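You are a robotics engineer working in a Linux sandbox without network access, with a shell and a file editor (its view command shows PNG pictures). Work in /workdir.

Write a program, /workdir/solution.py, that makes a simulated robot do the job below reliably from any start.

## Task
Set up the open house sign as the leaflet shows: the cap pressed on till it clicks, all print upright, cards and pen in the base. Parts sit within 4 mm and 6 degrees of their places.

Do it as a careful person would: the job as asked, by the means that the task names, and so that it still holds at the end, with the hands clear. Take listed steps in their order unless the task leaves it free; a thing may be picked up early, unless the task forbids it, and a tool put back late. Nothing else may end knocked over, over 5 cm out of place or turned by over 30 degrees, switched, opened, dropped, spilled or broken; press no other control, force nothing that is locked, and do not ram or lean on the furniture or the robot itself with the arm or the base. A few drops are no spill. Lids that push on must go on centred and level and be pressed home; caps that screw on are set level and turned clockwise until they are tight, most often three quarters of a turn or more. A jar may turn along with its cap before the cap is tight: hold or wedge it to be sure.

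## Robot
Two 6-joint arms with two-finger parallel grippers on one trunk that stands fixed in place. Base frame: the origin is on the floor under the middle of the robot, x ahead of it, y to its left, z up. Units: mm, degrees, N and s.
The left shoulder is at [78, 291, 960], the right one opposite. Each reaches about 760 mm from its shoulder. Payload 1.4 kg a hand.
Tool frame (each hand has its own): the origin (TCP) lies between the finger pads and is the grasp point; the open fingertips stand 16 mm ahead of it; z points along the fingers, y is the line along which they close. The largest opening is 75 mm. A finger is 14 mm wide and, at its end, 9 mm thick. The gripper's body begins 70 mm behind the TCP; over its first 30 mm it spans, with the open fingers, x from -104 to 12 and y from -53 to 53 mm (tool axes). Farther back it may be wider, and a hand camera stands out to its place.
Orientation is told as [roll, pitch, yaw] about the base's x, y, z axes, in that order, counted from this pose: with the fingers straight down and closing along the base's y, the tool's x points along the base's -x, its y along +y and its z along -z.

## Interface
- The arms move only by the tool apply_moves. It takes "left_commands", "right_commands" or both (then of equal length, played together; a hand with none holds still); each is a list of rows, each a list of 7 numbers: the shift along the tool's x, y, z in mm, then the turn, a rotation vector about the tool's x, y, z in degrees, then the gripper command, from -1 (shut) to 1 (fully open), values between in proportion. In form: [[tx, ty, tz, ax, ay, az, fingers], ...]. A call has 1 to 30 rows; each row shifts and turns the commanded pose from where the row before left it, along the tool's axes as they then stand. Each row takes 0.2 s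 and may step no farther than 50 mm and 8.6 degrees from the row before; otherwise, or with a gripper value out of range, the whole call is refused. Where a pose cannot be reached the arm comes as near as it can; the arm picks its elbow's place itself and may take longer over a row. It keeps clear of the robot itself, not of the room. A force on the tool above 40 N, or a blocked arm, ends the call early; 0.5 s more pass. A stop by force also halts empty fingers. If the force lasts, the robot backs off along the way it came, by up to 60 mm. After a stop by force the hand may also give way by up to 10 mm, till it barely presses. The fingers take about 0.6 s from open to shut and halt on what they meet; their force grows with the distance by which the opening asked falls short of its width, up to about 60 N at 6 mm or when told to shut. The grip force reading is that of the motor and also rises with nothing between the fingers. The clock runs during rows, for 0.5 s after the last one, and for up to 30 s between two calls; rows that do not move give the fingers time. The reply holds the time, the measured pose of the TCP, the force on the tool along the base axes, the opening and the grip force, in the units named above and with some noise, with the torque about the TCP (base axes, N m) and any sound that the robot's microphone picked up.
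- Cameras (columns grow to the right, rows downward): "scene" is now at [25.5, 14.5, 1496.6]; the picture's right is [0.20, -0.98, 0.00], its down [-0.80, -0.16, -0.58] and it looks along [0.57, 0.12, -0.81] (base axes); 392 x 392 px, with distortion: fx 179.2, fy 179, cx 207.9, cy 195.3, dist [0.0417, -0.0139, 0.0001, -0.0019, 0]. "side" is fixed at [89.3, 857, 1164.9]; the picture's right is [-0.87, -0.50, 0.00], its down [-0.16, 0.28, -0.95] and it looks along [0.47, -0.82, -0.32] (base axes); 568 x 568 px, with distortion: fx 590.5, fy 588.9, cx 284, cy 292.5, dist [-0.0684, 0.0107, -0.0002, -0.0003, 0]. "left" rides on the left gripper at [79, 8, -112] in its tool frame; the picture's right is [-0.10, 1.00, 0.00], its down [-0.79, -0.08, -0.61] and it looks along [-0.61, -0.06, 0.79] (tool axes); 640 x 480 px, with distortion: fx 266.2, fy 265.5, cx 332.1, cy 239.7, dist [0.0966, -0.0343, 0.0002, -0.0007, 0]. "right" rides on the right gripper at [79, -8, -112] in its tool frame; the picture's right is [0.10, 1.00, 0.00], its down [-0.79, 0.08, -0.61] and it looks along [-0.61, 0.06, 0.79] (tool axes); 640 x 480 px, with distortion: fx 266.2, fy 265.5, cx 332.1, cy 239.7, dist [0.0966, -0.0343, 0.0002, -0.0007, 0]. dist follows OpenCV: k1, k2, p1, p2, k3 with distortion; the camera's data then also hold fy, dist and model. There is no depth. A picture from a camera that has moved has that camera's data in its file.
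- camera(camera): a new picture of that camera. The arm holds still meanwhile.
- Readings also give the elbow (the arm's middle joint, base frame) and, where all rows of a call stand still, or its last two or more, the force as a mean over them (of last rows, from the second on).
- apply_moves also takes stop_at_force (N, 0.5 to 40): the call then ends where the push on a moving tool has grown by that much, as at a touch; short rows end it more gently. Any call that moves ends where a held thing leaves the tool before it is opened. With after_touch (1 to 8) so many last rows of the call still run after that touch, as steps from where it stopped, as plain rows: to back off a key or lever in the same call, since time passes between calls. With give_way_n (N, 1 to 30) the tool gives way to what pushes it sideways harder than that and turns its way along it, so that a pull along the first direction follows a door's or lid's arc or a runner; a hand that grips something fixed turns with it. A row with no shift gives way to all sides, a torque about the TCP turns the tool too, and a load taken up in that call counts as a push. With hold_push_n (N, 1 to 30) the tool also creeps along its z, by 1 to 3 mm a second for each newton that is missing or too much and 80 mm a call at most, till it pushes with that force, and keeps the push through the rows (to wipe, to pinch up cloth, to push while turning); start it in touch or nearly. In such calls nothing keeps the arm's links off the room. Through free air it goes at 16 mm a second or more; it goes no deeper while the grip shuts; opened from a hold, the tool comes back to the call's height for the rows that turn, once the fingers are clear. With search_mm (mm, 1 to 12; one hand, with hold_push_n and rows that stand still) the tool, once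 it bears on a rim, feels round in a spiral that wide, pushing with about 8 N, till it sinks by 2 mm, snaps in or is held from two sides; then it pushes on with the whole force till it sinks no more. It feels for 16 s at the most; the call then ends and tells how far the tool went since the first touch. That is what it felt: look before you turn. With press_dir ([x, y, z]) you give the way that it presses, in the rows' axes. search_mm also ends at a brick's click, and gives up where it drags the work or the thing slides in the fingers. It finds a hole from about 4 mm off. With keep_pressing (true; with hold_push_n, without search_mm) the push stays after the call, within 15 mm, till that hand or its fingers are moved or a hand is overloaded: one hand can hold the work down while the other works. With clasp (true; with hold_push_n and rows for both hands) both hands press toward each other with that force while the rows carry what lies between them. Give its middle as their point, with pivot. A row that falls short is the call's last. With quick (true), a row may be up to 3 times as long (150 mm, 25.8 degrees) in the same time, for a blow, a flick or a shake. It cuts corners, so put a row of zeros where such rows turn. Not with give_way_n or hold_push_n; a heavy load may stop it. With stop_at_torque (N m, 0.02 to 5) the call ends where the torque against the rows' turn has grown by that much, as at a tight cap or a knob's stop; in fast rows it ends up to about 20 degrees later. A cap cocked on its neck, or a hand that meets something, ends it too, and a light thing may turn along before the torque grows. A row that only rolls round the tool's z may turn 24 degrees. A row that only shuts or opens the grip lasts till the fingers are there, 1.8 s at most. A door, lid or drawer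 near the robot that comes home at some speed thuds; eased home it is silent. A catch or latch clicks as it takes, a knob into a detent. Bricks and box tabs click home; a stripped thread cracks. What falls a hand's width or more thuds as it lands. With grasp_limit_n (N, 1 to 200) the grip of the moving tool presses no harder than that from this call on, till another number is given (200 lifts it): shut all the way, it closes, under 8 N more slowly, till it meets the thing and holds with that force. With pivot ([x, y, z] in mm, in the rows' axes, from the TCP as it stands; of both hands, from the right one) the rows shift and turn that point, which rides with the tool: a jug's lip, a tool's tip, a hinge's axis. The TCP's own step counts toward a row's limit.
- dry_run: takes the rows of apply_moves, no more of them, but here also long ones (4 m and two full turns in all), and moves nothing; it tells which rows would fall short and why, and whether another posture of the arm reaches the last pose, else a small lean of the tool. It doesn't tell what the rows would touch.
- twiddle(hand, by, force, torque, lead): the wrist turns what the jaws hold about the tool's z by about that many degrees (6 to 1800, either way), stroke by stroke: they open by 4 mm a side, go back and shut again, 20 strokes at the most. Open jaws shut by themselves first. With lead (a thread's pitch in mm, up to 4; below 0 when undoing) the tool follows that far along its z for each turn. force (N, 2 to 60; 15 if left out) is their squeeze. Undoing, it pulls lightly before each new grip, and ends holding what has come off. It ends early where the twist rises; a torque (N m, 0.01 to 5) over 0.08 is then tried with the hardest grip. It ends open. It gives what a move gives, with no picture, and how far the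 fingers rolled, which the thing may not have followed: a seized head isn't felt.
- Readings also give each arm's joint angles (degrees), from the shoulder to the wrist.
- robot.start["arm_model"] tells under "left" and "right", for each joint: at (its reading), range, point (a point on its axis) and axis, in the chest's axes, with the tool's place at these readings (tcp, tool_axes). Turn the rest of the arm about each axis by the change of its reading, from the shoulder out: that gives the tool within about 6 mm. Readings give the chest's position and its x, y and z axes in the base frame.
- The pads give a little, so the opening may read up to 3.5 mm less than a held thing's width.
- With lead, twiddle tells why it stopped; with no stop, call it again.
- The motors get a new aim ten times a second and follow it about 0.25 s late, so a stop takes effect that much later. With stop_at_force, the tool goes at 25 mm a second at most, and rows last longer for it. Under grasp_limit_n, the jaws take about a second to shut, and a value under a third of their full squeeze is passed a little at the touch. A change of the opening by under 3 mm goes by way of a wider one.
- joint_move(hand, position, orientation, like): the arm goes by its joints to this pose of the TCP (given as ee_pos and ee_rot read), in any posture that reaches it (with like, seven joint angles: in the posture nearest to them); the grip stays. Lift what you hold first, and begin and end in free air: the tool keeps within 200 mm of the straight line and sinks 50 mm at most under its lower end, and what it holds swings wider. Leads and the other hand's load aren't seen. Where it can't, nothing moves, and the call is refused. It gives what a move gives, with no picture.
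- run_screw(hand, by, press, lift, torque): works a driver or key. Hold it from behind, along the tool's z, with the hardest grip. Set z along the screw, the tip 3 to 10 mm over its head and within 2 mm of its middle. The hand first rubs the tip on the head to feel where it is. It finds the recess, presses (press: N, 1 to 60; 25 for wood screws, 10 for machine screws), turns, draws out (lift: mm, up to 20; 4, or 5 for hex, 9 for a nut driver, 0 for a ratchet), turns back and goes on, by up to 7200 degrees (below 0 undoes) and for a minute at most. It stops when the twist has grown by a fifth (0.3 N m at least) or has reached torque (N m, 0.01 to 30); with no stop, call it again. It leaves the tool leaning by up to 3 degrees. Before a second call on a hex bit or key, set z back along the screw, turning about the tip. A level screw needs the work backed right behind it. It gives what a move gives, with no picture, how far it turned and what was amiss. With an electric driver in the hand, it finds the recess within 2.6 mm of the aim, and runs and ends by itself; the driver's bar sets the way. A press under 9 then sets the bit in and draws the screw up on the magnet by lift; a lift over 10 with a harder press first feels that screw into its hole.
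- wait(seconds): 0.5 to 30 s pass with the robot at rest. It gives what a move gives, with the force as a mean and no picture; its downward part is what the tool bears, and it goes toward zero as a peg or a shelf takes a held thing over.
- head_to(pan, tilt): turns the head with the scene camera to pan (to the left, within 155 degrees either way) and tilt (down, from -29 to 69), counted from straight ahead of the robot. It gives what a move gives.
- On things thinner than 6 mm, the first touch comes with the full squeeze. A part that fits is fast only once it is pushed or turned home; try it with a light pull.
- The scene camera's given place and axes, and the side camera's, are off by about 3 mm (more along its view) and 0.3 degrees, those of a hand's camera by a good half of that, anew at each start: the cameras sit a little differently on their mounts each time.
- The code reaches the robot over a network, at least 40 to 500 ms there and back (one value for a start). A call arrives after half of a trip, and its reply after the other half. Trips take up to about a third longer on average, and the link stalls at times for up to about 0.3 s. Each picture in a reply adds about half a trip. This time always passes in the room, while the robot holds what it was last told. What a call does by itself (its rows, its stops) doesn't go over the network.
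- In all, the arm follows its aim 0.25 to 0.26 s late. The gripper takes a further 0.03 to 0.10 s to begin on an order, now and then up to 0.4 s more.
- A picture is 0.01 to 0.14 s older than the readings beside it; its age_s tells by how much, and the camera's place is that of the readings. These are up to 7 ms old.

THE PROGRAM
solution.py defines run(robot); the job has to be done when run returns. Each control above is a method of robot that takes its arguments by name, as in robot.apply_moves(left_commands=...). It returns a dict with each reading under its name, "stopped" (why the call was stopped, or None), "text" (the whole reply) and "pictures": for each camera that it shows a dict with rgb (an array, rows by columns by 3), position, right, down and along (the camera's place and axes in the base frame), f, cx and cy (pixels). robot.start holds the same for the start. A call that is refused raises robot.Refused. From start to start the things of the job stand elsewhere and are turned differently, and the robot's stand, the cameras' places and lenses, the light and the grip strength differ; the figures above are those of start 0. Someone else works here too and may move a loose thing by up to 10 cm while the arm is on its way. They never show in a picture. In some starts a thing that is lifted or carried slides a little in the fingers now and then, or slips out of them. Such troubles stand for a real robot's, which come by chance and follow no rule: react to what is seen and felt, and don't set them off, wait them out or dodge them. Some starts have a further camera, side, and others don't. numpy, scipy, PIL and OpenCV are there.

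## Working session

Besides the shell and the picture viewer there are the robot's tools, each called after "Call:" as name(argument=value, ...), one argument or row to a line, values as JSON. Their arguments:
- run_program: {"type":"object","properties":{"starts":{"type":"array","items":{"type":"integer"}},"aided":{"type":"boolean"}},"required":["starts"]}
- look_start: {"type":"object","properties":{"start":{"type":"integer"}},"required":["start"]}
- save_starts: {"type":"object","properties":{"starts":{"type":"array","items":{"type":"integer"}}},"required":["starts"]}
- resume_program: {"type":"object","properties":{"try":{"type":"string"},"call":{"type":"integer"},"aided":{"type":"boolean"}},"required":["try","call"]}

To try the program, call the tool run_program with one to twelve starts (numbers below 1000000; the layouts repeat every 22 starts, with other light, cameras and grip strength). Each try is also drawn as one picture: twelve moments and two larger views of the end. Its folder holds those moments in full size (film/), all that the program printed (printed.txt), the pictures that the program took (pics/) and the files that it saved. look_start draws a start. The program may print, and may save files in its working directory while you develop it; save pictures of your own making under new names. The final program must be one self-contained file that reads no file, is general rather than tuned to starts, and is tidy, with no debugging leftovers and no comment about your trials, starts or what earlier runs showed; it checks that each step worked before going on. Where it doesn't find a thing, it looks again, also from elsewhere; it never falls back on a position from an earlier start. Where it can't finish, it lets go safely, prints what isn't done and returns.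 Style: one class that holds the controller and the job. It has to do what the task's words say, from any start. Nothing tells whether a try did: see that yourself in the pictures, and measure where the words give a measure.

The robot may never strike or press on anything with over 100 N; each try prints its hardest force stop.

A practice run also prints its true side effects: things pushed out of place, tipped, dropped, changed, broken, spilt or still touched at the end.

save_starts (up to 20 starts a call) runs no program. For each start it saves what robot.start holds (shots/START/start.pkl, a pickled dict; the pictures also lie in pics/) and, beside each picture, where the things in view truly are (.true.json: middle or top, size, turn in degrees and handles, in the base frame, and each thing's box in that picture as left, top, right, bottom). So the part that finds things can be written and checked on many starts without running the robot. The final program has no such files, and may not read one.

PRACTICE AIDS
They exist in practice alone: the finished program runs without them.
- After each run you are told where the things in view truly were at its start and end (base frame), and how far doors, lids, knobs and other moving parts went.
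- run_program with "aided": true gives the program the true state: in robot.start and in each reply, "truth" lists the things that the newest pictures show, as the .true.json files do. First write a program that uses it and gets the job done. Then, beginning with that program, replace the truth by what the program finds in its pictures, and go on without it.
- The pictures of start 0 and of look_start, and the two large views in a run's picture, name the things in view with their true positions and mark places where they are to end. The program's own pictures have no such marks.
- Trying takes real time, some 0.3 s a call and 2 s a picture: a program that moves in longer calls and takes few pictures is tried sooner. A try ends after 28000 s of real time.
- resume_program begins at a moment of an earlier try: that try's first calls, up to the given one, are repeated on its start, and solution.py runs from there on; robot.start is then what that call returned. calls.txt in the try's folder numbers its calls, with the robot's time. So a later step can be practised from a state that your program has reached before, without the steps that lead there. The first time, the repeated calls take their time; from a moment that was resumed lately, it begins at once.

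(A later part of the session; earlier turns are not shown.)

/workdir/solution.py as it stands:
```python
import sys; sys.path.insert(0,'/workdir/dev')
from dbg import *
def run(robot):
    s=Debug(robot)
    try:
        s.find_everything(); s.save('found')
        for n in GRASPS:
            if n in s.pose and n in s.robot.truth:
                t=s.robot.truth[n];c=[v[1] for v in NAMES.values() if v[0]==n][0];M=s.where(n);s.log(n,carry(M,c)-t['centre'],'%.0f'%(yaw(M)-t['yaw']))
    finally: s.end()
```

```bash
cd /workdir; ls; ls runs; for s in 0 1 2 5 9 14; do echo "== $s"; cat runs/013_start$s/log.txt | head -40; done
```

```text
dev
geo.pkl
geo0.pkl
pics
runs
shots
solution.py
src
start0
tools
view
003_start15
004_start15
005_start15
006_start18
006_start9
007_start10
008_start10
009_start0
010_start0
011_start0
012_start0
013_start0
013_start1
013_start14
013_start2
013_start5
013_start9
== 0
[6] find leaflet 0.51(775,-70,-89) 0.16(708,51,-168) 0.12(641,-73,-171) 0.10(463,-405,-179) 0.05(575,-373,170)
[6] find base 0.17(570,146,-88) 0.13(569,167,92) 0.09(193,562,76) 0.07(202,528,-91) 0.06(220,244,-79)
[8] look left 
[10] look left 
[12] look left 
[14] look left 
[17] look right 
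[19] look right 
[21] look right 
[23] look right 
[24] find base 0.41(562,99,-92) 0.23(574,117,-89) 0.20(567,117,-85) 0.17(549,66,-86) 0.16(545,70,-87) 0.15(574,128,90) 0.11(553,60,92) 0.11(545,66,94)
[24] find panel 0.40(598,-207,107) 0.38(598,-207,-72) 0.31(574,-196,112) 0.29(574,-196,-67) 0.28(574,-203,113) 0.26(574,-205,-68) 0.23(587,-258,105) 0.18(596,-203,69)
[24] find strip 0.38(527,-225,111) 0.33(551,-237,-67) 0.26(551,-238,112) 0.24(546,-229,-71) 0.24(545,-229,108) 0.17(572,555,16) 0.15(536,-222,-68) 0.04(511,-223,-68)
[24] find arm 0.41(549,363,5) 0.37(556,347,6) 0.36(541,354,5) 0.32(528,348,10) 0.09(544,274,0) 0.05(540,255,4) 0.05(567,247,-176) 0.03(537,265,-175)
[24] find post 0.36(559,260,-90) 0.32(540,266,-84) 0.32(561,276,-91) 0.24(553,250,89) 0.19(509,277,88) 0.17(566,274,89) 0.17(617,274,-91) 0.13(559,260,91)
[24] find cards 0.58(329,-64,-78) 0.54(343,-51,-74) 0.49(329,-64,101) 0.46(343,-51,105) 0.28(328,-63,-74) 0.22(328,-64,105) 0.14(562,755,7) 0.13(789,689,-2)
[24] find pen 0.43(369,-158,-80) 0.40(385,-154,-80) 0.39(568,-193,-157) 0.34(577,-213,22) 0.30(361,-177,-86) 0.29(563,-172,-158) 0.28(405,-151,99) 0.27(394,-155,98)
[24] find cap 0.59(432,136,-171) 0.58(432,136,7) 0.58(432,136,-82) 0.50(432,136,97) 0.43(437,119,12) 0.43(437,119,-77) 0.41(437,119,-167) 0.39(437,119,102)
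[24] SAVED found
[24] base [-6.  -4.8  0. ] -4
[24] post [ 16.2 -20.1   0. ] -3
[24] arm [14.2 -2.5  0. ] -5
[24] cap [-5.7  5.9  0. ] -274
[24] panel [ 15.6 -11.2   0. ] 178
[24] strip [ -3.4 -10.    0. ] 181
[24] cards [-10.  -21.2   0. ] -4
[24] pen [-11.2 -12.3   0. ] 0
[24] END real 91 cpu 26 sim 53
== 1
[6] find leaflet 0.51(746,36,-104) 0.14(753,185,-171) 0.11(307,52,49) 0.10(612,175,-177) 0.09(496,-302,179)
[6] find base 0.36(445,210,16) 0.23(445,210,-163) 0.11(197,638,-102) 0.07(196,644,74) 0.06(240,28,-90)
[8] look left base 0.99
[10] look left base 1.00
[12] look left base 0.99
[14] look left base 0.95
[17] look right base 1.00
[19] look right base 1.00
[21] look right base 0.98
[23] look right base 0.96
[24] find base 0.40(445,209,16) 0.33(446,209,17) 0.27(445,208,16) 0.26(445,208,16) 0.21(445,208,-162) 0.14(445,207,-163) 0.12(465,213,-163) 0.09(403,200,90)
[24] find panel 0.35(577,-46,89) 0.33(577,-46,-90) 0.33(569,-37,90) 0.32(579,-41,87) 0.31(572,-36,91) 0.31(579,-41,-91) 0.28(572,-36,-88) 0.28(571,-37,90)
[24] find strip 0.37(513,-38,-89) 0.37(513,-38,90) 0.35(518,-45,-90) 0.33(516,-37,-89) 0.32(516,-37,90) 0.28(513,-36,90) 0.28(515,-36,90) 0.26(515,-36,-89)
[24] find arm 0.42(446,466,10) 0.33(445,467,10) 0.28(446,466,10) 0.26(445,466,10) 0.05(437,333,-3) 0.05(450,343,178) 0.04(489,333,2) 0.04(414,345,-179)
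[24] find post 0.56(442,342,-90) 0.51(443,342,-90) 0.48(440,342,89) 0.36(492,342,-90) 0.33(442,342,-90) 0.25(443,340,87) 0.10(663,-279,38) 0.07(691,-315,-143)
[24] find cards 0.57(348,42,-98) 0.52(346,42,-98) 0.49(347,42,-99) 0.48(348,42,80) 0.45(346,42,81) 0.44(343,39,-98) 0.41(347,42,80) 0.36(343,39,81)
[24] find pen 0.40(373,-116,-107) 0.36(379,-111,-106) 0.27(378,-110,-107) 0.27(382,-119,72) 0.21(395,-116,72) 0.00(541,-179,98) 0.00(564,111,104) 0.00(517,-184,-82)
[24] find cap 0.55(593,550,169) 0.52(594,550,168) 0.52(594,550,-101) 0.52(593,551,169) 0.51(593,550,-10) 0.50(594,550,77) 0.48(593,550,-10) 0.48(594,550,-12)
[24] SAVED found
[24] base [-1.   3.2  0. ] -0
[24] post [-1.1  2.9  0. ] 0
[24] arm [0.3 3.3 0. ] -0
[24] cap [0.7 3.7 0. ] 181
[24] panel [ 6.2 -8.6  0. ] 179
[24] strip [-1.5  0.6  0. ] 0
[24] cards [0.3 2.8 0. ] 0
[24] pen [-7.5 -4.2  0. ] -0
[24] END real 82 cpu 27 sim 47
== 2
[6] find leaflet 0.50(707,156,-82) 0.13(607,130,-161) 0.11(451,-257,-179) 0.08(605,204,-119) 0.05(725,-9,177)
[6] find base 0.17(729,-115,-178) 0.12(720,-114,0) 0.10(795,-51,-84) 0.09(764,-92,139) 0.08(796,-51,94)
[8] look left 
[10] look left 
[12] look left 
[14] look left 
[17] look right 
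[19] look right 
[21] look right 
[23] look right 
[24] find base 0.54(370,165,-9) 0.42(369,176,-4) 0.32(371,175,-10) 0.27(360,172,-4) 0.26(370,164,170) 0.15(314,-231,-178) 0.14(359,172,175) 0.11(384,175,170)
[24] find panel 0.34(531,-1,-90) 0.34(530,-2,87) 0.28(520,-8,86) 0.26(524,5,89) 0.25(525,8,-90) 0.24(523,-2,87) 0.23(521,-1,-91) 0.22(518,-7,-94)
[24] find strip 0.16(481,690,-168) 0.13(490,705,-163) 0.12(481,686,15) 0.11(494,705,18) 0.03(505,702,153) 0.00(503,699,-25) -0.10(462,729,-127) -0.11(462,729,52)
[24] find arm 0.20(490,492,-10) 0.11(583,217,-86) 0.11(598,161,-86) 0.10(587,218,85) 0.10(594,233,-86) 0.09(607,231,97) 0.05(401,388,-19) 0.03(420,392,160)
[24] find post 0.33(406,398,-109) 0.25(437,381,-108) 0.23(391,406,71) 0.22(652,404,-52) 0.20(588,213,6) 0.19(590,214,-178) 0.16(400,397,70) 0.08(645,399,125)
[24] find cards 0.49(348,-5,-111) 0.45(345,-7,-117) 0.43(348,-5,68) 0.39(345,-7,62) 0.38(347,17,-111) 0.35(347,17,68) 0.26(593,172,102) 0.19(594,171,-75)
[24] find pen 0.50(335,-124,-80) 0.47(318,-126,-85) 0.41(334,-108,-81) 0.37(316,-127,-85) 0.32(344,-122,99) 0.30(312,-128,-80) 0.27(352,-105,97) 0.23(333,-126,94)
[24] find cap 0.58(365,289,-6) 0.57(365,289,83) 0.57(365,289,-96) 0.57(365,289,173) 0.46(354,305,-92) 0.46(354,305,87) 0.45(354,305,0) 0.41(354,305,-179)
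[24] SAVED found
[24] base [-23.8 -11.    0. ] -4
[24] post [ 2.8 -8.7  0. ] -5
[24] arm [  7.8 -25.8   0. ] -7
[24] cap [-16.1 -10.    0. ] 88
[24] panel [-15.1   3.3   0. ] 1
[24] cards [-19.4  -1.1   0. ] 2
[24] pen [-15.9  -0.6   0. ] 4
[24] END real 91 cpu 27 sim 50
== 5
[6] find leaflet 0.36(819,39,-88) 0.20(701,156,-164) 0.09(500,-356,-179) 0.08(216,370,-51) -0.08(711,136,12)
[6] find base 0.28(577,188,-149) 0.13(236,229,-90) 0.12(235,220,89) 0.12(577,187,29) 0.11(235,7,89)
[8] look left base 0.95
[10] look left base 0.94
[12] look left base 0.99
[14] look left base 0.99
[17] look right base 0.98
[19] look right base 0.99
[21] look right base 0.98
[23] look right base 0.96
[24] find base 0.40(578,187,-149) 0.29(578,188,-149) 0.28(577,188,-149) 0.26(579,189,-149) 0.21(578,188,-149) 0.21(786,-217,179) 0.16(578,188,30) 0.15(579,190,30)
[24] find panel 0.30(658,-96,106) 0.27(658,-96,-73) 0.25(648,-90,-73) 0.25(649,-90,106) 0.20(688,-157,128) 0.15(706,-164,-22) 0.15(705,-186,117) 0.14(680,-154,-49)
[24] find strip 0.33(605,-121,107) 0.33(605,-121,-72) 0.33(605,-118,-72) 0.33(605,-118,107) 0.33(605,-117,107) 0.33(605,-117,-72) 0.20(589,-107,-72) 0.20(589,-107,107)
[24] find arm 0.36(380,263,-91) 0.35(379,261,-91) 0.33(380,262,-91) 0.31(381,261,-91) 0.13(559,343,175) 0.10(549,343,176) 0.07(549,334,3) 0.01(548,322,-1)
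[24] find post 0.62(552,333,-92) 0.35(552,334,-92) 0.34(548,334,-91) 0.31(497,336,88) 0.24(601,331,-91) 0.24(553,333,87) 0.22(550,332,86) 0.21(498,336,87)
[24] find cards 0.63(490,1,-62) 0.62(490,1,-62) 0.59(491,1,-62) 0.57(489,2,-62) 0.56(489,2,-62) 0.54(490,2,-62) 0.46(490,2,116) 0.46(490,2,117)
[24] find pen 0.54(396,-181,-116) 0.44(396,-180,-116) 0.42(397,-181,-117) 0.36(408,-188,63) 0.33(411,-188,63) 0.31(414,-190,62) 0.26(410,-189,63) 0.00(403,-184,-116)
[24] find cap 0.53(426,465,105) 0.49(426,465,15) 0.49(426,465,-164) 0.46(426,465,-75) 0.44(425,464,-75) 0.44(425,464,14) 0.44(425,464,105) 0.44(425,464,-164)
[24] SAVED found
[24] base [7.2 5.9 0. ] -0
[24] post [6.2 6.9 0. ] -0
[24] arm [7.3 7.2 0. ] 1
[24] cap [6.7 7.4 0. ] 179
[24] panel [20.4 -0.7  0. ] 179
[24] strip [20.1 -8.6  0. ] 180
[24] cards [9.7 4.6 0. ] 0
[24] pen [8.3 4.8 0. ] 0
[24] END real 88 cpu 27 sim 52
== 9
[6] find leaflet 0.14(655,25,-140) 0.10(527,-445,-179) 0.08(640,-443,-179) 0.04(552,-568,-117) 0.03(583,-669,-100)
[6] find base 0.57(506,65,111) 0.38(505,65,-68) 0.18(254,604,-19) 0.12(256,536,148) 0.11(258,619,154)
[8] look left base 0.93
[10] look left base 0.98
[12] look left base 0.98
[14] look left base 0.96
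[17] look right base 0.99
[19] look right base 0.96
[21] look right base 0.99
[23] look right base 0.98
[24] find base 0.65(506,64,112) 0.63(506,64,111) 0.59(506,64,111) 0.41(503,62,111) 0.37(506,64,-68) 0.35(506,64,-67) 0.34(506,65,111) 0.33(506,64,-68)
[24] find panel 0.36(679,-210,90) 0.34(679,-209,-89) 0.34(678,-219,89) 0.34(662,-201,-90) 0.33(662,-201,89) 0.32(677,-218,-90) 0.17(712,-283,-12) 0.16(683,-269,118)
[24] find strip 0.42(614,-205,88) 0.41(614,-205,-91) 0.26(608,-199,-88) 0.25(608,-199,91) 0.24(605,-202,-89) 0.23(605,-202,90) 0.21(603,-201,89) 0.21(603,-201,-90)
[24] find arm 0.40(545,319,10) 0.33(542,319,10) 0.33(542,318,10) 0.23(722,76,-91) 0.19(733,76,89) 0.15(636,231,1) 0.14(718,-1,-91) 0.12(593,240,-7)
[24] find post 0.50(595,238,-90) 0.46(596,237,-90) 0.29(582,237,91) 0.27(595,237,88) 0.27(597,238,90) 0.21(644,238,-90) 0.21(610,238,91) 0.16(631,237,-87)
[24] find cards 0.66(469,-177,-107) 0.65(466,-177,-107) 0.65(469,-177,-107) 0.59(467,-176,-107) 0.58(470,-178,72) 0.58(469,-177,72) 0.55(466,-177,72) 0.51(467,-176,72)
[24] find pen 0.37(502,-291,-76) 0.32(498,-291,-75) 0.30(527,-285,103) 0.21(502,-291,-76) 0.19(501,-289,-78) 0.00(504,-292,-75) 0.00(521,-285,104) 0.00(523,-286,102)
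[24] find cap 0.64(439,440,74) 0.64(439,440,164) 0.64(439,440,-105) 0.64(439,440,-14) 0.61(439,441,75) 0.61(439,441,165) 0.59(439,441,-14) 0.57(439,441,-104)
[24] SAVED found
[24] base [ 0.6 11.2  0. ] 1
[24] post [-2.2 12.8  0. ] 1
[24] arm [ 0.5 10.6  0. ] -0
[24] cap [-4.8 10.8  0. ] -89
[24] panel [17.9  3.   0. ] 181
[24] strip [8.5 6.7 0. ] 179
[24] cards [3.3 8.4 0. ] 0
[24] pen [1.8 8.8 0. ] 1
[24] END real 89 cpu 26 sim 55
== 14
[6] find leaflet 0.18(687,213,-104) 0.14(758,211,-77) 0.12(672,174,-155) 0.11(771,45,-159) 0.04(507,-408,-116)
[6] find base 0.36(532,181,-22) 0.24(532,181,157) 0.11(197,637,-101) 0.09(197,636,78) 0.08(217,561,-79)
[8] look left base 0.98
[10] look left base 0.95
[12] look left base 0.89
[14] look left base 0.89
[17] look right base 0.97
[19] look right base 0.97
[21] look right base 0.94
[23] look right base 0.96
[24] find base 0.29(533,180,-22) 0.19(556,177,-21) 0.16(804,-84,-92) 0.14(562,174,157) 0.11(662,187,0) 0.11(802,-104,89) 0.10(653,79,8) 0.10(579,177,15)
[24] find panel 0.39(587,-51,-115) 0.35(587,-51,64) 0.26(590,-59,-114) 0.26(586,-50,-116) 0.25(586,-51,63) 0.24(590,-53,-120) 0.16(630,6,48) 0.10(609,-80,-157)
[24] find strip 0.22(525,663,-1) 0.20(525,663,179) 0.14(531,662,10) 0.14(528,666,-178) 0.07(551,705,-2) 0.06(508,709,171) 0.05(509,709,-7) -0.15(548,691,-142)
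[24] find arm 0.11(508,367,4) 0.10(538,367,-173) 0.09(589,381,-177) 0.08(601,373,178) 0.04(611,351,5) 0.03(290,28,100) 0.03(601,354,8) 0.02(544,345,5)
[24] find post 0.27(543,352,-85) 0.13(543,352,94) 0.13(753,429,126) 0.13(777,-20,58) 0.10(870,-75,58) 0.10(814,-46,-118) 0.08(823,-46,58) 0.02(781,283,142)
[24] find cards 0.45(310,-27,-87) 0.44(311,-27,-87) 0.40(311,-28,-87) 0.36(311,-27,92) 0.36(311,-27,92) 0.35(310,-27,92) 0.15(717,254,-80) 0.11(819,38,0)
[24] find pen 0.40(389,-151,-61) 0.39(387,-154,-60) 0.21(388,-153,-61) 0.18(398,-148,118) 0.13(395,-148,118) 0.10(402,-146,119) 0.08(407,-150,119) 0.00(411,-143,120)
[24] find cap 0.22(274,-195,-179) 0.21(274,-195,91) 0.21(274,-195,-88) 0.21(274,-196,0) 0.18(746,40,135) 0.15(744,39,-44) 0.14(742,38,-133) 0.10(742,38,46)
[24] SAVED found
[24] base [2.9 4.1 0. ] 1
[24] post [2.8 4.3 0. ] 0
[24] cap [-115.  -668.9    0. ] -74
[24] panel [7.5 3.7 0. ] 1
[24] strip [ -4.3 693.4   0. ] 115
[24] cards [3.4 3.1 0. ] 0
[24] pen [5.5 4.6 0. ] -0
[24] END real 82 cpu 26 sim 53
```

```bash
cd /workdir; wc -l src/*.py dev/dbg.py solution.py; cat src/a_geom.py src/b_shapes.py
```

```text
  157 src/a_geom.py
  187 src/b_shapes.py
  206 src/c_vision.py
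   64 src/d_job.py
  420 src/e_class.py
   30 src/h_run.py
   62 dev/dbg.py
   10 solution.py
 1136 total
"""Sets up the open house sign: base, post, arm, cap, panel, strip, cards and pen.

The parts' edges are fitted to the pictures, and one Kalman filter keeps both their poses and
the errors of the arms' readings. Grasps, hand-overs and ways are planned from that estimate.
Units are mm, N and degrees; only rotation vectors and twists are in radians.
"""
import itertools
from types import SimpleNamespace as Record

import cv2
import numpy as np
from scipy.spatial.transform import Rotation

X, Y, Z = np.eye(3)
HANDS = ('left', 'right')
OTHER = {'left': 'right', 'right': 'left'}
TABLE = 740.0


# ---------------------------------------------------------------- rigid motions

def unit(v):
    v = np.asarray(v, float)
    return v / np.maximum(np.linalg.norm(v, axis=-1, keepdims=True), 1e-12)


def skew(v):
    return np.cross(np.eye(3), np.asarray(v, float)[..., None, :])


def shift(offset):
    offset = np.asarray(offset, float)
    pose = np.tile(np.eye(4), offset.shape[:-1] + (1, 1))
    pose[..., :3, 3] = offset
    return pose


def turn(axis, degrees):
    angle = np.radians(degrees)[..., None, None]
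    k = skew(axis)
    pose = shift(np.zeros(angle.shape[:-2] + (3,)))
    pose[..., :3, :3] += np.sin(angle) * k + (1 - np.cos(angle)) * (k @ k)
    return pose


def frame(origin, z, towards_x):
    """The pose at origin with this z axis and its x axis as near to towards_x as may be."""
    z = unit(z)
    y = unit(np.cross(z, towards_x))
    pose = shift(origin + 0 * y)
    pose[..., :3, :3] = np.stack(np.broadcast_arrays(np.cross(y, z), y, z), -1)
    return pose


def inverse(pose):
    back = shift(-np.einsum('...ji,...j->...i', pose[..., :3, :3], pose[..., :3, 3]))
    back[..., :3, :3] = np.swapaxes(pose[..., :3, :3], -1, -2)
    return back


def carry(pose, points):
    """Points of the pose's frame in the outer frame; many poses give many sets of points."""
    moved = np.asarray(points, float) @ np.swapaxes(pose[..., :3, :3], -1, -2)
    return moved + (pose[..., None, :3, 3] if np.ndim(points) > 1 else pose[..., :3, 3])


def motion(twist):
    pose = shift(twist[:3])
    pose[:3, :3] = Rotation.from_rotvec(np.array(twist[3:])).as_matrix()
    return pose


def twist_of(pose):
    return np.r_[pose[:3, 3], Rotation.from_matrix(pose[:3, :3]).as_rotvec()]


def adjoint(pose):
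    r = pose[:3, :3]
    return np.block([[r, skew(pose[:3, 3]) @ r], [0 * r, r]])


def spread(mm, degrees):
    """Standard deviations of a twist."""
    return np.r_[np.broadcast_to(mm, 3), np.radians(np.broadcast_to(degrees, 3))]


def apart(a, b, point=(0, 0, 0)):
    """How far two poses differ: in mm at the point, and in degrees."""
    cosine = (np.einsum('...ij,...ij->...', a[..., :3, :3], b[..., :3, :3]) - 1) / 2
    return (np.linalg.norm(carry(a, point) - carry(b, point), axis=-1),
            np.degrees(np.arccos(np.clip(cosine, -1, 1))))


# ---------------------------------------------------------------- the arms

SIDE = {'left': -1, 'right': 1}
SHOULDER = {hand: np.array([60., -300. * side, 960.]) for hand, side in SIDE.items()}
LINKS = np.array([[0, 0, 0], [20, 0, 0], [0, 0, 264], [-60, 0, 245], [0, 0, 74], [0, 0, 0.]])
TCP = np.array([44, 0, 166.3])
LIMITS = np.array([[-148, 173], [-88, 118], [2, 175], [-88, 88], [2, 178], [-118, 118.]])
STIFFNESS = np.array([80, 80, 80, 10, 10, 10.])           # N m per radian
FRICTION = np.array([.4, 1.15, .9, 1.25, .95, .88])       # degrees that a sliding joint trails
FINGERS_DOWN = np.diag([-1., 1., -1.])
FINGERTIP = 16.
OPEN = 75.


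def chain(hand, q):
    """The tool's pose, and a point and the axis of each joint, for joint angles q."""
    side = SIDE[hand]
    pose = shift(SHOULDER[hand])
    points, axes = [], []
    for j, axis in enumerate((Z * side, Y, Y, Y, X * side, Z * side)):
        pose = pose @ shift(LINKS[j]) @ turn(axis, q[..., j] - (90 if j == 4 else 0))
        points.append(pose[..., :3, 3])
        axes.append(pose[..., :3, :3] @ axis)
    return pose @ shift(TCP), np.stack(points, -2), np.stack(axes, -2)


def jacobian(hand, q, point):
    """Speed of a point that rides with the tool, and the tool's spin, per radian of each joint."""
    _, points, axes = chain(hand, q)
    return np.vstack([np.cross(axes, point - points).T, axes.T])


def solve_joints(hand, pose):
    """Joint angles for poses of the tool, and the mm that the elbow could still stretch."""
    mirror = np.array([1, SIDE[hand], 1])
    x, z = pose[..., :3, 0] * mirror, pose[..., :3, 2] * mirror
    wrist = (pose[..., :3, 3] - SHOULDER[hand]) * mirror - TCP[2] * z - TCP[0] * x
    pan = np.arctan2(wrist[..., 1], wrist[..., 0])
    c, s = np.cos(pan), np.sin(pan)
    (z_out, z_side), (x_out, x_side) = [(v[..., 0] * c + v[..., 1] * s, v[..., 1] * c - v[..., 0] * s)
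                                        for v in (z, x)]
    pitch = np.arctan2(-z[..., 2], z_out)
    swing = -np.arcsin(np.clip(z_side, -1, 1))
    c, s = np.cos(pitch), np.sin(pitch)
    roll = np.arctan2((x_out * c - x[..., 2] * s) * np.sin(swing) + x_side * np.cos(swing),
                      -x_out * s - x[..., 2] * c)
    out = np.hypot(wrist[..., 0], wrist[..., 1]) - LINKS[1, 0] - LINKS[4, 2] * c
    up = wrist[..., 2] + LINKS[4, 2] * s
    upper, fore, span = LINKS[2, 2], np.linalg.norm(LINKS[3]), np.hypot(out, up)
    bend = np.arccos(np.clip((span ** 2 - upper ** 2 - fore ** 2) / (2 * upper * fore), -1, 1))
    lift = np.arctan2(out, up) - np.arctan2(fore * np.sin(bend), upper + fore * np.cos(bend))
    elbow = bend + np.arctan2(-LINKS[3, 0], LINKS[3, 2])
    q = np.stack([pan, lift, elbow, pitch + np.pi / 2 - lift - elbow, swing + np.pi / 2, roll], -1)
    return np.degrees(q), upper + fore - span


def gravity_torque(points, axes, tool):
    """The arm's own weight about each joint, N m."""
    masses = ((1, 1.2, points[..., 1:3, :].mean(-2)), (2, 1., points[..., 2:4, :].mean(-2)),
              (4, .5, points[..., 4, :]), (5, .9, carry(tool, (-44, 0, -100))))
    return sum((np.arange(6) <= last) * (np.cross(centre[..., None, :] - points, -Z) * axes).sum(-1) * kg * 9.81e-3
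               for last, kg, centre in masses)


# ---------------------------------------------------------------- shapes
# A part's frame has x to the right, y to the back and z up, as it stands in the finished sign.

# Log brightness, log red/green and log green/blue beside the table's: means, then spreads.
COLOURS = {'white': ((.40, -.17, -.28), (.50, .08, .09)), 'brown': ((-.65, .11, -.05), (.33, .09, .14)),
           'hole': ((-1.5, .17, 0), (.45, .25, .3)), 'gold': ((-.4, .10, .45), (.55, .15, .22)),
           'black': ((-1.5, -.08, -.2), (.45, .15, .2)), 'navy': ((-1., -.33, -.72), (.55, .2, .22)),
           'red': ((-.65, .75, -.05), (.55, .28, .22))}
HUES = list(COLOURS)


def quad(x0, x1, y0, y1, z):
    return np.array([[x0, y0, z], [x1, y0, z], [x1, y1, z], [x0, y1, z]], float)


def square(width, z, x=0, y=0):
    return quad(x - width / 2, x + width / 2, y - width / 2, y + width / 2, z)


def circle(centre, radius, u, v):
    angles = np.arange(12) * np.pi / 6
    return centre + radius * 1.023 * (np.outer(np.cos(angles), u) + np.outer(np.sin(angles), v))


def edge(a, b, face=0 * Z, other_face=0 * Z, radii=(0, 0), outline=False):
    """A row: the ends, the normals of the faces beside it, a rod's radii, whether only an outline shows."""
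    return np.r_[a, b, face, other_face, radii, outline]


def dots(points, colour, face, other_face=None):
    """Rows: a place and its colour. With two faces, a place beside their edge that lacks the colour."""
    rest = np.r_[face, face if other_face is None else other_face, HUES.index(colour), other_face is None]
    return [np.r_[point, rest] for point in points]


def piece(edges=(), solids=(), boxes=(), marks=()):
    return Record(edges=list(edges), solids=list(solids), boxes=list(boxes), dots=list(marks))


def prism(low, high, colour=None, draw='bottom top sides', outline=False):
    """The convex solid between two quads."""
    corners = np.vstack([low, high])
    faces = [low, high] + [np.array([low[i - 1], low[i], high[i], high[i - 1]]) for i in range(4)]
    normals = [unit(np.cross(f[2] - f[0], f[3] - f[1])) for f in faces]
    normals = [n * np.sign(n @ (f.mean(0) - corners.mean(0))) for n, f in zip(normals, faces)]
    made = piece(solids=[[np.r_[n, n @ f[0]] for n, f in zip(normals, faces)]],
                 boxes=[[corners.min(0), corners.max(0)]])

    def fractions(a, b):
        count = min(int(np.linalg.norm(b - a) / 22) + 1, 6)
        return (np.arange(count)[:, None] + .5) / count

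    for i in range(4):
        for kind, a, b, m, n in (('bottom', low[i - 1], low[i], 0, 2 + i), ('top', high[i - 1], high[i], 1, 2 + i),
                                 ('sides', low[i], high[i], 2 + i, 2 + (i + 1) % 4)):
            if kind in draw:
                made.edges.append(edge(a, b, normals[m], normals[n], outline=outline))
            if colour and (kind in draw or not draw):
                beside = a + (b - a) * fractions(a, b) + 4 * (normals[m] + normals[n])
                made.dots += dots(beside, colour, normals[m], normals[n])
    for f, n in zip(faces, normals):
        if colour and min(np.linalg.norm(f[1] - f[0]), np.linalg.norm(f[2] - f[1])) > 8:
            made.dots += dots([(f[0] * (1 - s) + f[1] * s) * (1 - t) + (f[3] * (1 - s) + f[2] * s) * t
                               for s in fractions(f[0], f[1]) for t in fractions(f[1], f[2])], colour, n)
    return made


def block(x0, x1, y0, y1, z0, z1, *args, **kwargs):
    return prism(quad(x0, x1, y0, y1, z0), quad(x0, x1, y0, y1, z1), *args, **kwargs)


def rim(corners):
    return piece(edge(a, b, Z, Z) for a, b in zip(corners, np.roll(corners, 1, 0)))


def rod(points, *radii):
    radii = np.broadcast_to(radii, 2)
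    return piece(edge(a, b, radii=radii * s) for a, b in zip(points, points[1:]) for s in (1, -1))


def paint(colour, face, *points):
    return piece(marks=dots(points, colour, face))


def shape(*pieces, boxes=None):
    """Edges and coloured dots for the cameras, solids that hide things, boxes and balls that collide."""
    made = Record(**{key: np.array([row for p in pieces for row in getattr(p, key)], float)
                     for key in ('edges', 'solids', 'boxes', 'dots')})
    if boxes is not None:
        made.boxes = np.array(boxes, float)
    made.dots = made.dots.reshape(-1, 11)
    depth = (np.einsum('sfk,nk->nsf', made.solids[..., :3], made.dots[:, :3]) - made.solids[..., 3]).max(2)
    made.dots = made.dots[np.where(made.dots[:, 10] > 0, depth.min(1) > -.5, depth.min(1) > 3)]
    low, high = made.boxes[:, 0].min(0), made.boxes[:, 1].max(0)
    made.centre = (low + high) / 2
    made.corners = np.array([c for box in made.boxes for c in itertools.product(*box.T)])
    made.points = np.unique([p for a, b in made.boxes for p in itertools.product(
        *[np.linspace(s, t, int((t - s) / 40) + 2) for s, t in zip(a, b)])], axis=0)
    return made


SOCKET = np.array([-90, 22, 38.])
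SLOT = np.array([-5, -30, 38.])
PEN_HOLE = np.array([100, -30, 38.])
RINGS = np.array([[-50, 0, 127.3], [50, 0, 127.3]])
PEGS = np.array([[[x, -7, 12], [x, -27, 17.5]] for x in (65, 165)])

SHAPES = {
    'base': shape(block(-125, 125, -55, 55, 0, 38, 'brown'), rim(square(26.8, 38, *SOCKET[:2])),
                  rim(quad(-50.75, 40.75, -38.8, -21.2, 38)), rim(circle(PEN_HOLE, 6.9, X, Y)),
                  paint('hole', Z, *square(10, 38, *SOCKET[:2]), PEN_HOLE, *(SLOT + np.outer(range(-36, 37, 12), X))),
                  boxes=[[(-125, -21, 0), (125, 55, 38)], [(-125, -55, 0), (125, -39, 38)],
                         [(-125, -55, 0), (-51, 55, 38)], [(41, -55, 0), (125, 55, 38)]]),
    'leaflet': shape(block(-210, 210, 0, 3, 0, 304, None, outline=True),
                     paint('white', -Y, *[(x, 0, z) for x in (-200, -150, -60, -20) for z in range(15, 100, 20)],
                           *[(x, 0, z) for x in (-203, 203) for z in range(20, 300, 30)]),
                     paint('brown', -Y, *[(x, 0, z) for x in (45, 70, 150, 175) for z in (22, 34, 72)]),
                     piece(marks=dots([(x, 0, -14) for x in range(-200, 201, 25)]
                                      + [(x, 0, z) for x in (-220, 220) for z in range(20, 300, 30)], 'white', -Y, Y))),
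    'panel': shape(block(-80, 80, -2.5, 2.5, 0, 105, 'navy', outline=True),
                   *[rod(circle(ring, 8.4, X, Z)[np.arange(-2, 9)], 2.6) for ring in RINGS],
                   paint('gold', -Y, *[ring + offset for ring in RINGS for offset in (8.4 * X, -8.4 * X, -14 * Z)]),
                   boxes=[[(-80, -2.5, 0), (80, 2.5, 105)]] + [[r + (-11, -2.5, -22), r + (11, 2.5, 11)] for r in RINGS]),
    'strip': shape(block(-75, 75, -2, 2, 0, 42, 'red', outline=True)),
    'arm': shape(prism(square(32, 0), square(32, 35), 'white'), rim(square(18.8, 35)),
                 block(-40, -15, -7, 7, 0, 24, 'white'), block(15, 205, -7, 7, 0, 24, 'white'),
                 *[block(x, x + 13, -5.5, 5.5, 24, 46, 'gold', '') for x in (36.5, 181)],
                 *[rod(peg, 3) for peg in PEGS],
                 piece(boxes=[[peg.min(0) - (3, 0, 3), peg.max(0) + (3, 0, 3)] for peg in PEGS])),
    'post': shape(prism(square(22, 0), square(26, 3), None, 'bottom'), prism(square(26, 3), square(26, 200), 'white'),
                  prism(square(18, 199), square(18, 255), 'white', 'top sides')),
    'cards': shape(block(-44.5, 44.5, -8, 8, 0, 51, 'white'), paint('navy', -Y, (0, -8, 41), (-2, -8, 40), (2, -8, 40))),
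    'pen': shape(rod([Z, 17 * Z], 1, 5.75), rod([17 * Z, 129 * Z], 5.75), rod([131 * Z, 133.5 * Z], 4.9, 2.2),
                 piece(edge(np.array([0, 0, z]) + 5.6 * v - 2.5 * u, np.array([0, 0, z]) + 5.6 * v + 2.5 * u, v, v)
                       for z in (17, 79, 84) for u, v in ((X, Y), (X, -Y), (Y, X), (Y, -X))),
                 prism(square(9, 19), square(9, 132), 'black', ''), prism(square(2, 0), square(9, 19), None, ''),
                 paint('gold', -Y, (0, -3, 9), (0, -4, 12), (0, -4.5, 15))),
    'cap': shape(prism(square(32, 0), square(32, 19), 'white', 'bottom sides'),
                 prism(square(36, 19), square(13, 36), 'white')),
    'holder': shape(block(-90, 90, -45, 45, 0, 18, None, '')),
    'pen rest': shape(block(-24, 24, -43, -34, 0, 15, None, ''), block(-24, 24, 35, 45, 0, 15, None, ''),
                      block(-5, 5, -45, 45, 0, 6, None, '')),
}


def hand_solids(width):
    """What the gripper hides from a camera, in the tool's frame."""
    pieces = [block(-110, 16, -58, 58, -200, -66)]
    for s in (-1, 1):
        def section(x0, x1, thick, z):
            return quad(x0, x1, *sorted((s * (width / 2 - 1.2), s * (width / 2 + thick))), z)
        pieces += [prism(section(-110, 12, 34, -68), section(-38, 9, 18, -14)),
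                   prism(section(-38, 9, 18, -15), section(-7, 8, 7, 18))]
    return np.array([p.solids[0] for p in pieces])


# Balls (x, z, radius) that fill one finger, and balls (x, y, z, radius) for the rest of the hand.
FINGER_BALLS = np.array([[-2, 12.5, 3.5], [2, 12.5, 3.5], [1, 5, 4.5], [-8, 5, 4.5], [0, -5, 6], [-14, -5, 6],
                         [-2, -17, 8], [-28, -18, 8], [-5, -32, 11], [-27, -33, 11], [-48, -34, 10],
                         [-8, -48, 14], [-40, -50, 14], [-70, -52, 14], [-93, -58, 13]])
HAND_BALLS = np.array([[x, y, -76, 20] for x in (-86, -46, -6) for y in (-35, 0, 35)]
                      + [[-44, 0, z, 36] for z in (-105, -135)] + [[79, 0, -112, 22], [45, 0, -112, 10], [15, 0, -112, 10]])


def hand_balls(width):
    x, z, radius = FINGER_BALLS.T
    return np.vstack([np.c_[x, s * (width / 2 + radius), z, radius] for s in (-1, 1)] + [HAND_BALLS])


def arm_balls(points):
    """Centres and radii of balls along the upper arm, the forearm and the wrist."""
    shares = ((1, .6), (2, 0), (2, .25), (2, .5), (2, .75), (3, 0), (4, 0))
    centres = [points[..., j, :] * (1 - t) + points[..., j + 1, :] * t for j, t in shares]
    return np.stack(centres, -2), np.array([50, 55, 50, 45, 45, 52, 55.])


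def box_distance(points, boxes):
    """Signed distance of points from the nearest of the boxes."""
    nearest = np.inf
    for low, high in boxes:
        out = np.maximum(low - points, points - high)
        deepest = np.maximum(np.maximum(out[..., 0], out[..., 1]), out[..., 2])
        out = np.maximum(out, 0)
        nearest = np.minimum(nearest, np.sqrt(np.einsum('...k,...k->...', out, out)) + np.minimum(deepest, 0))
    return nearest
```

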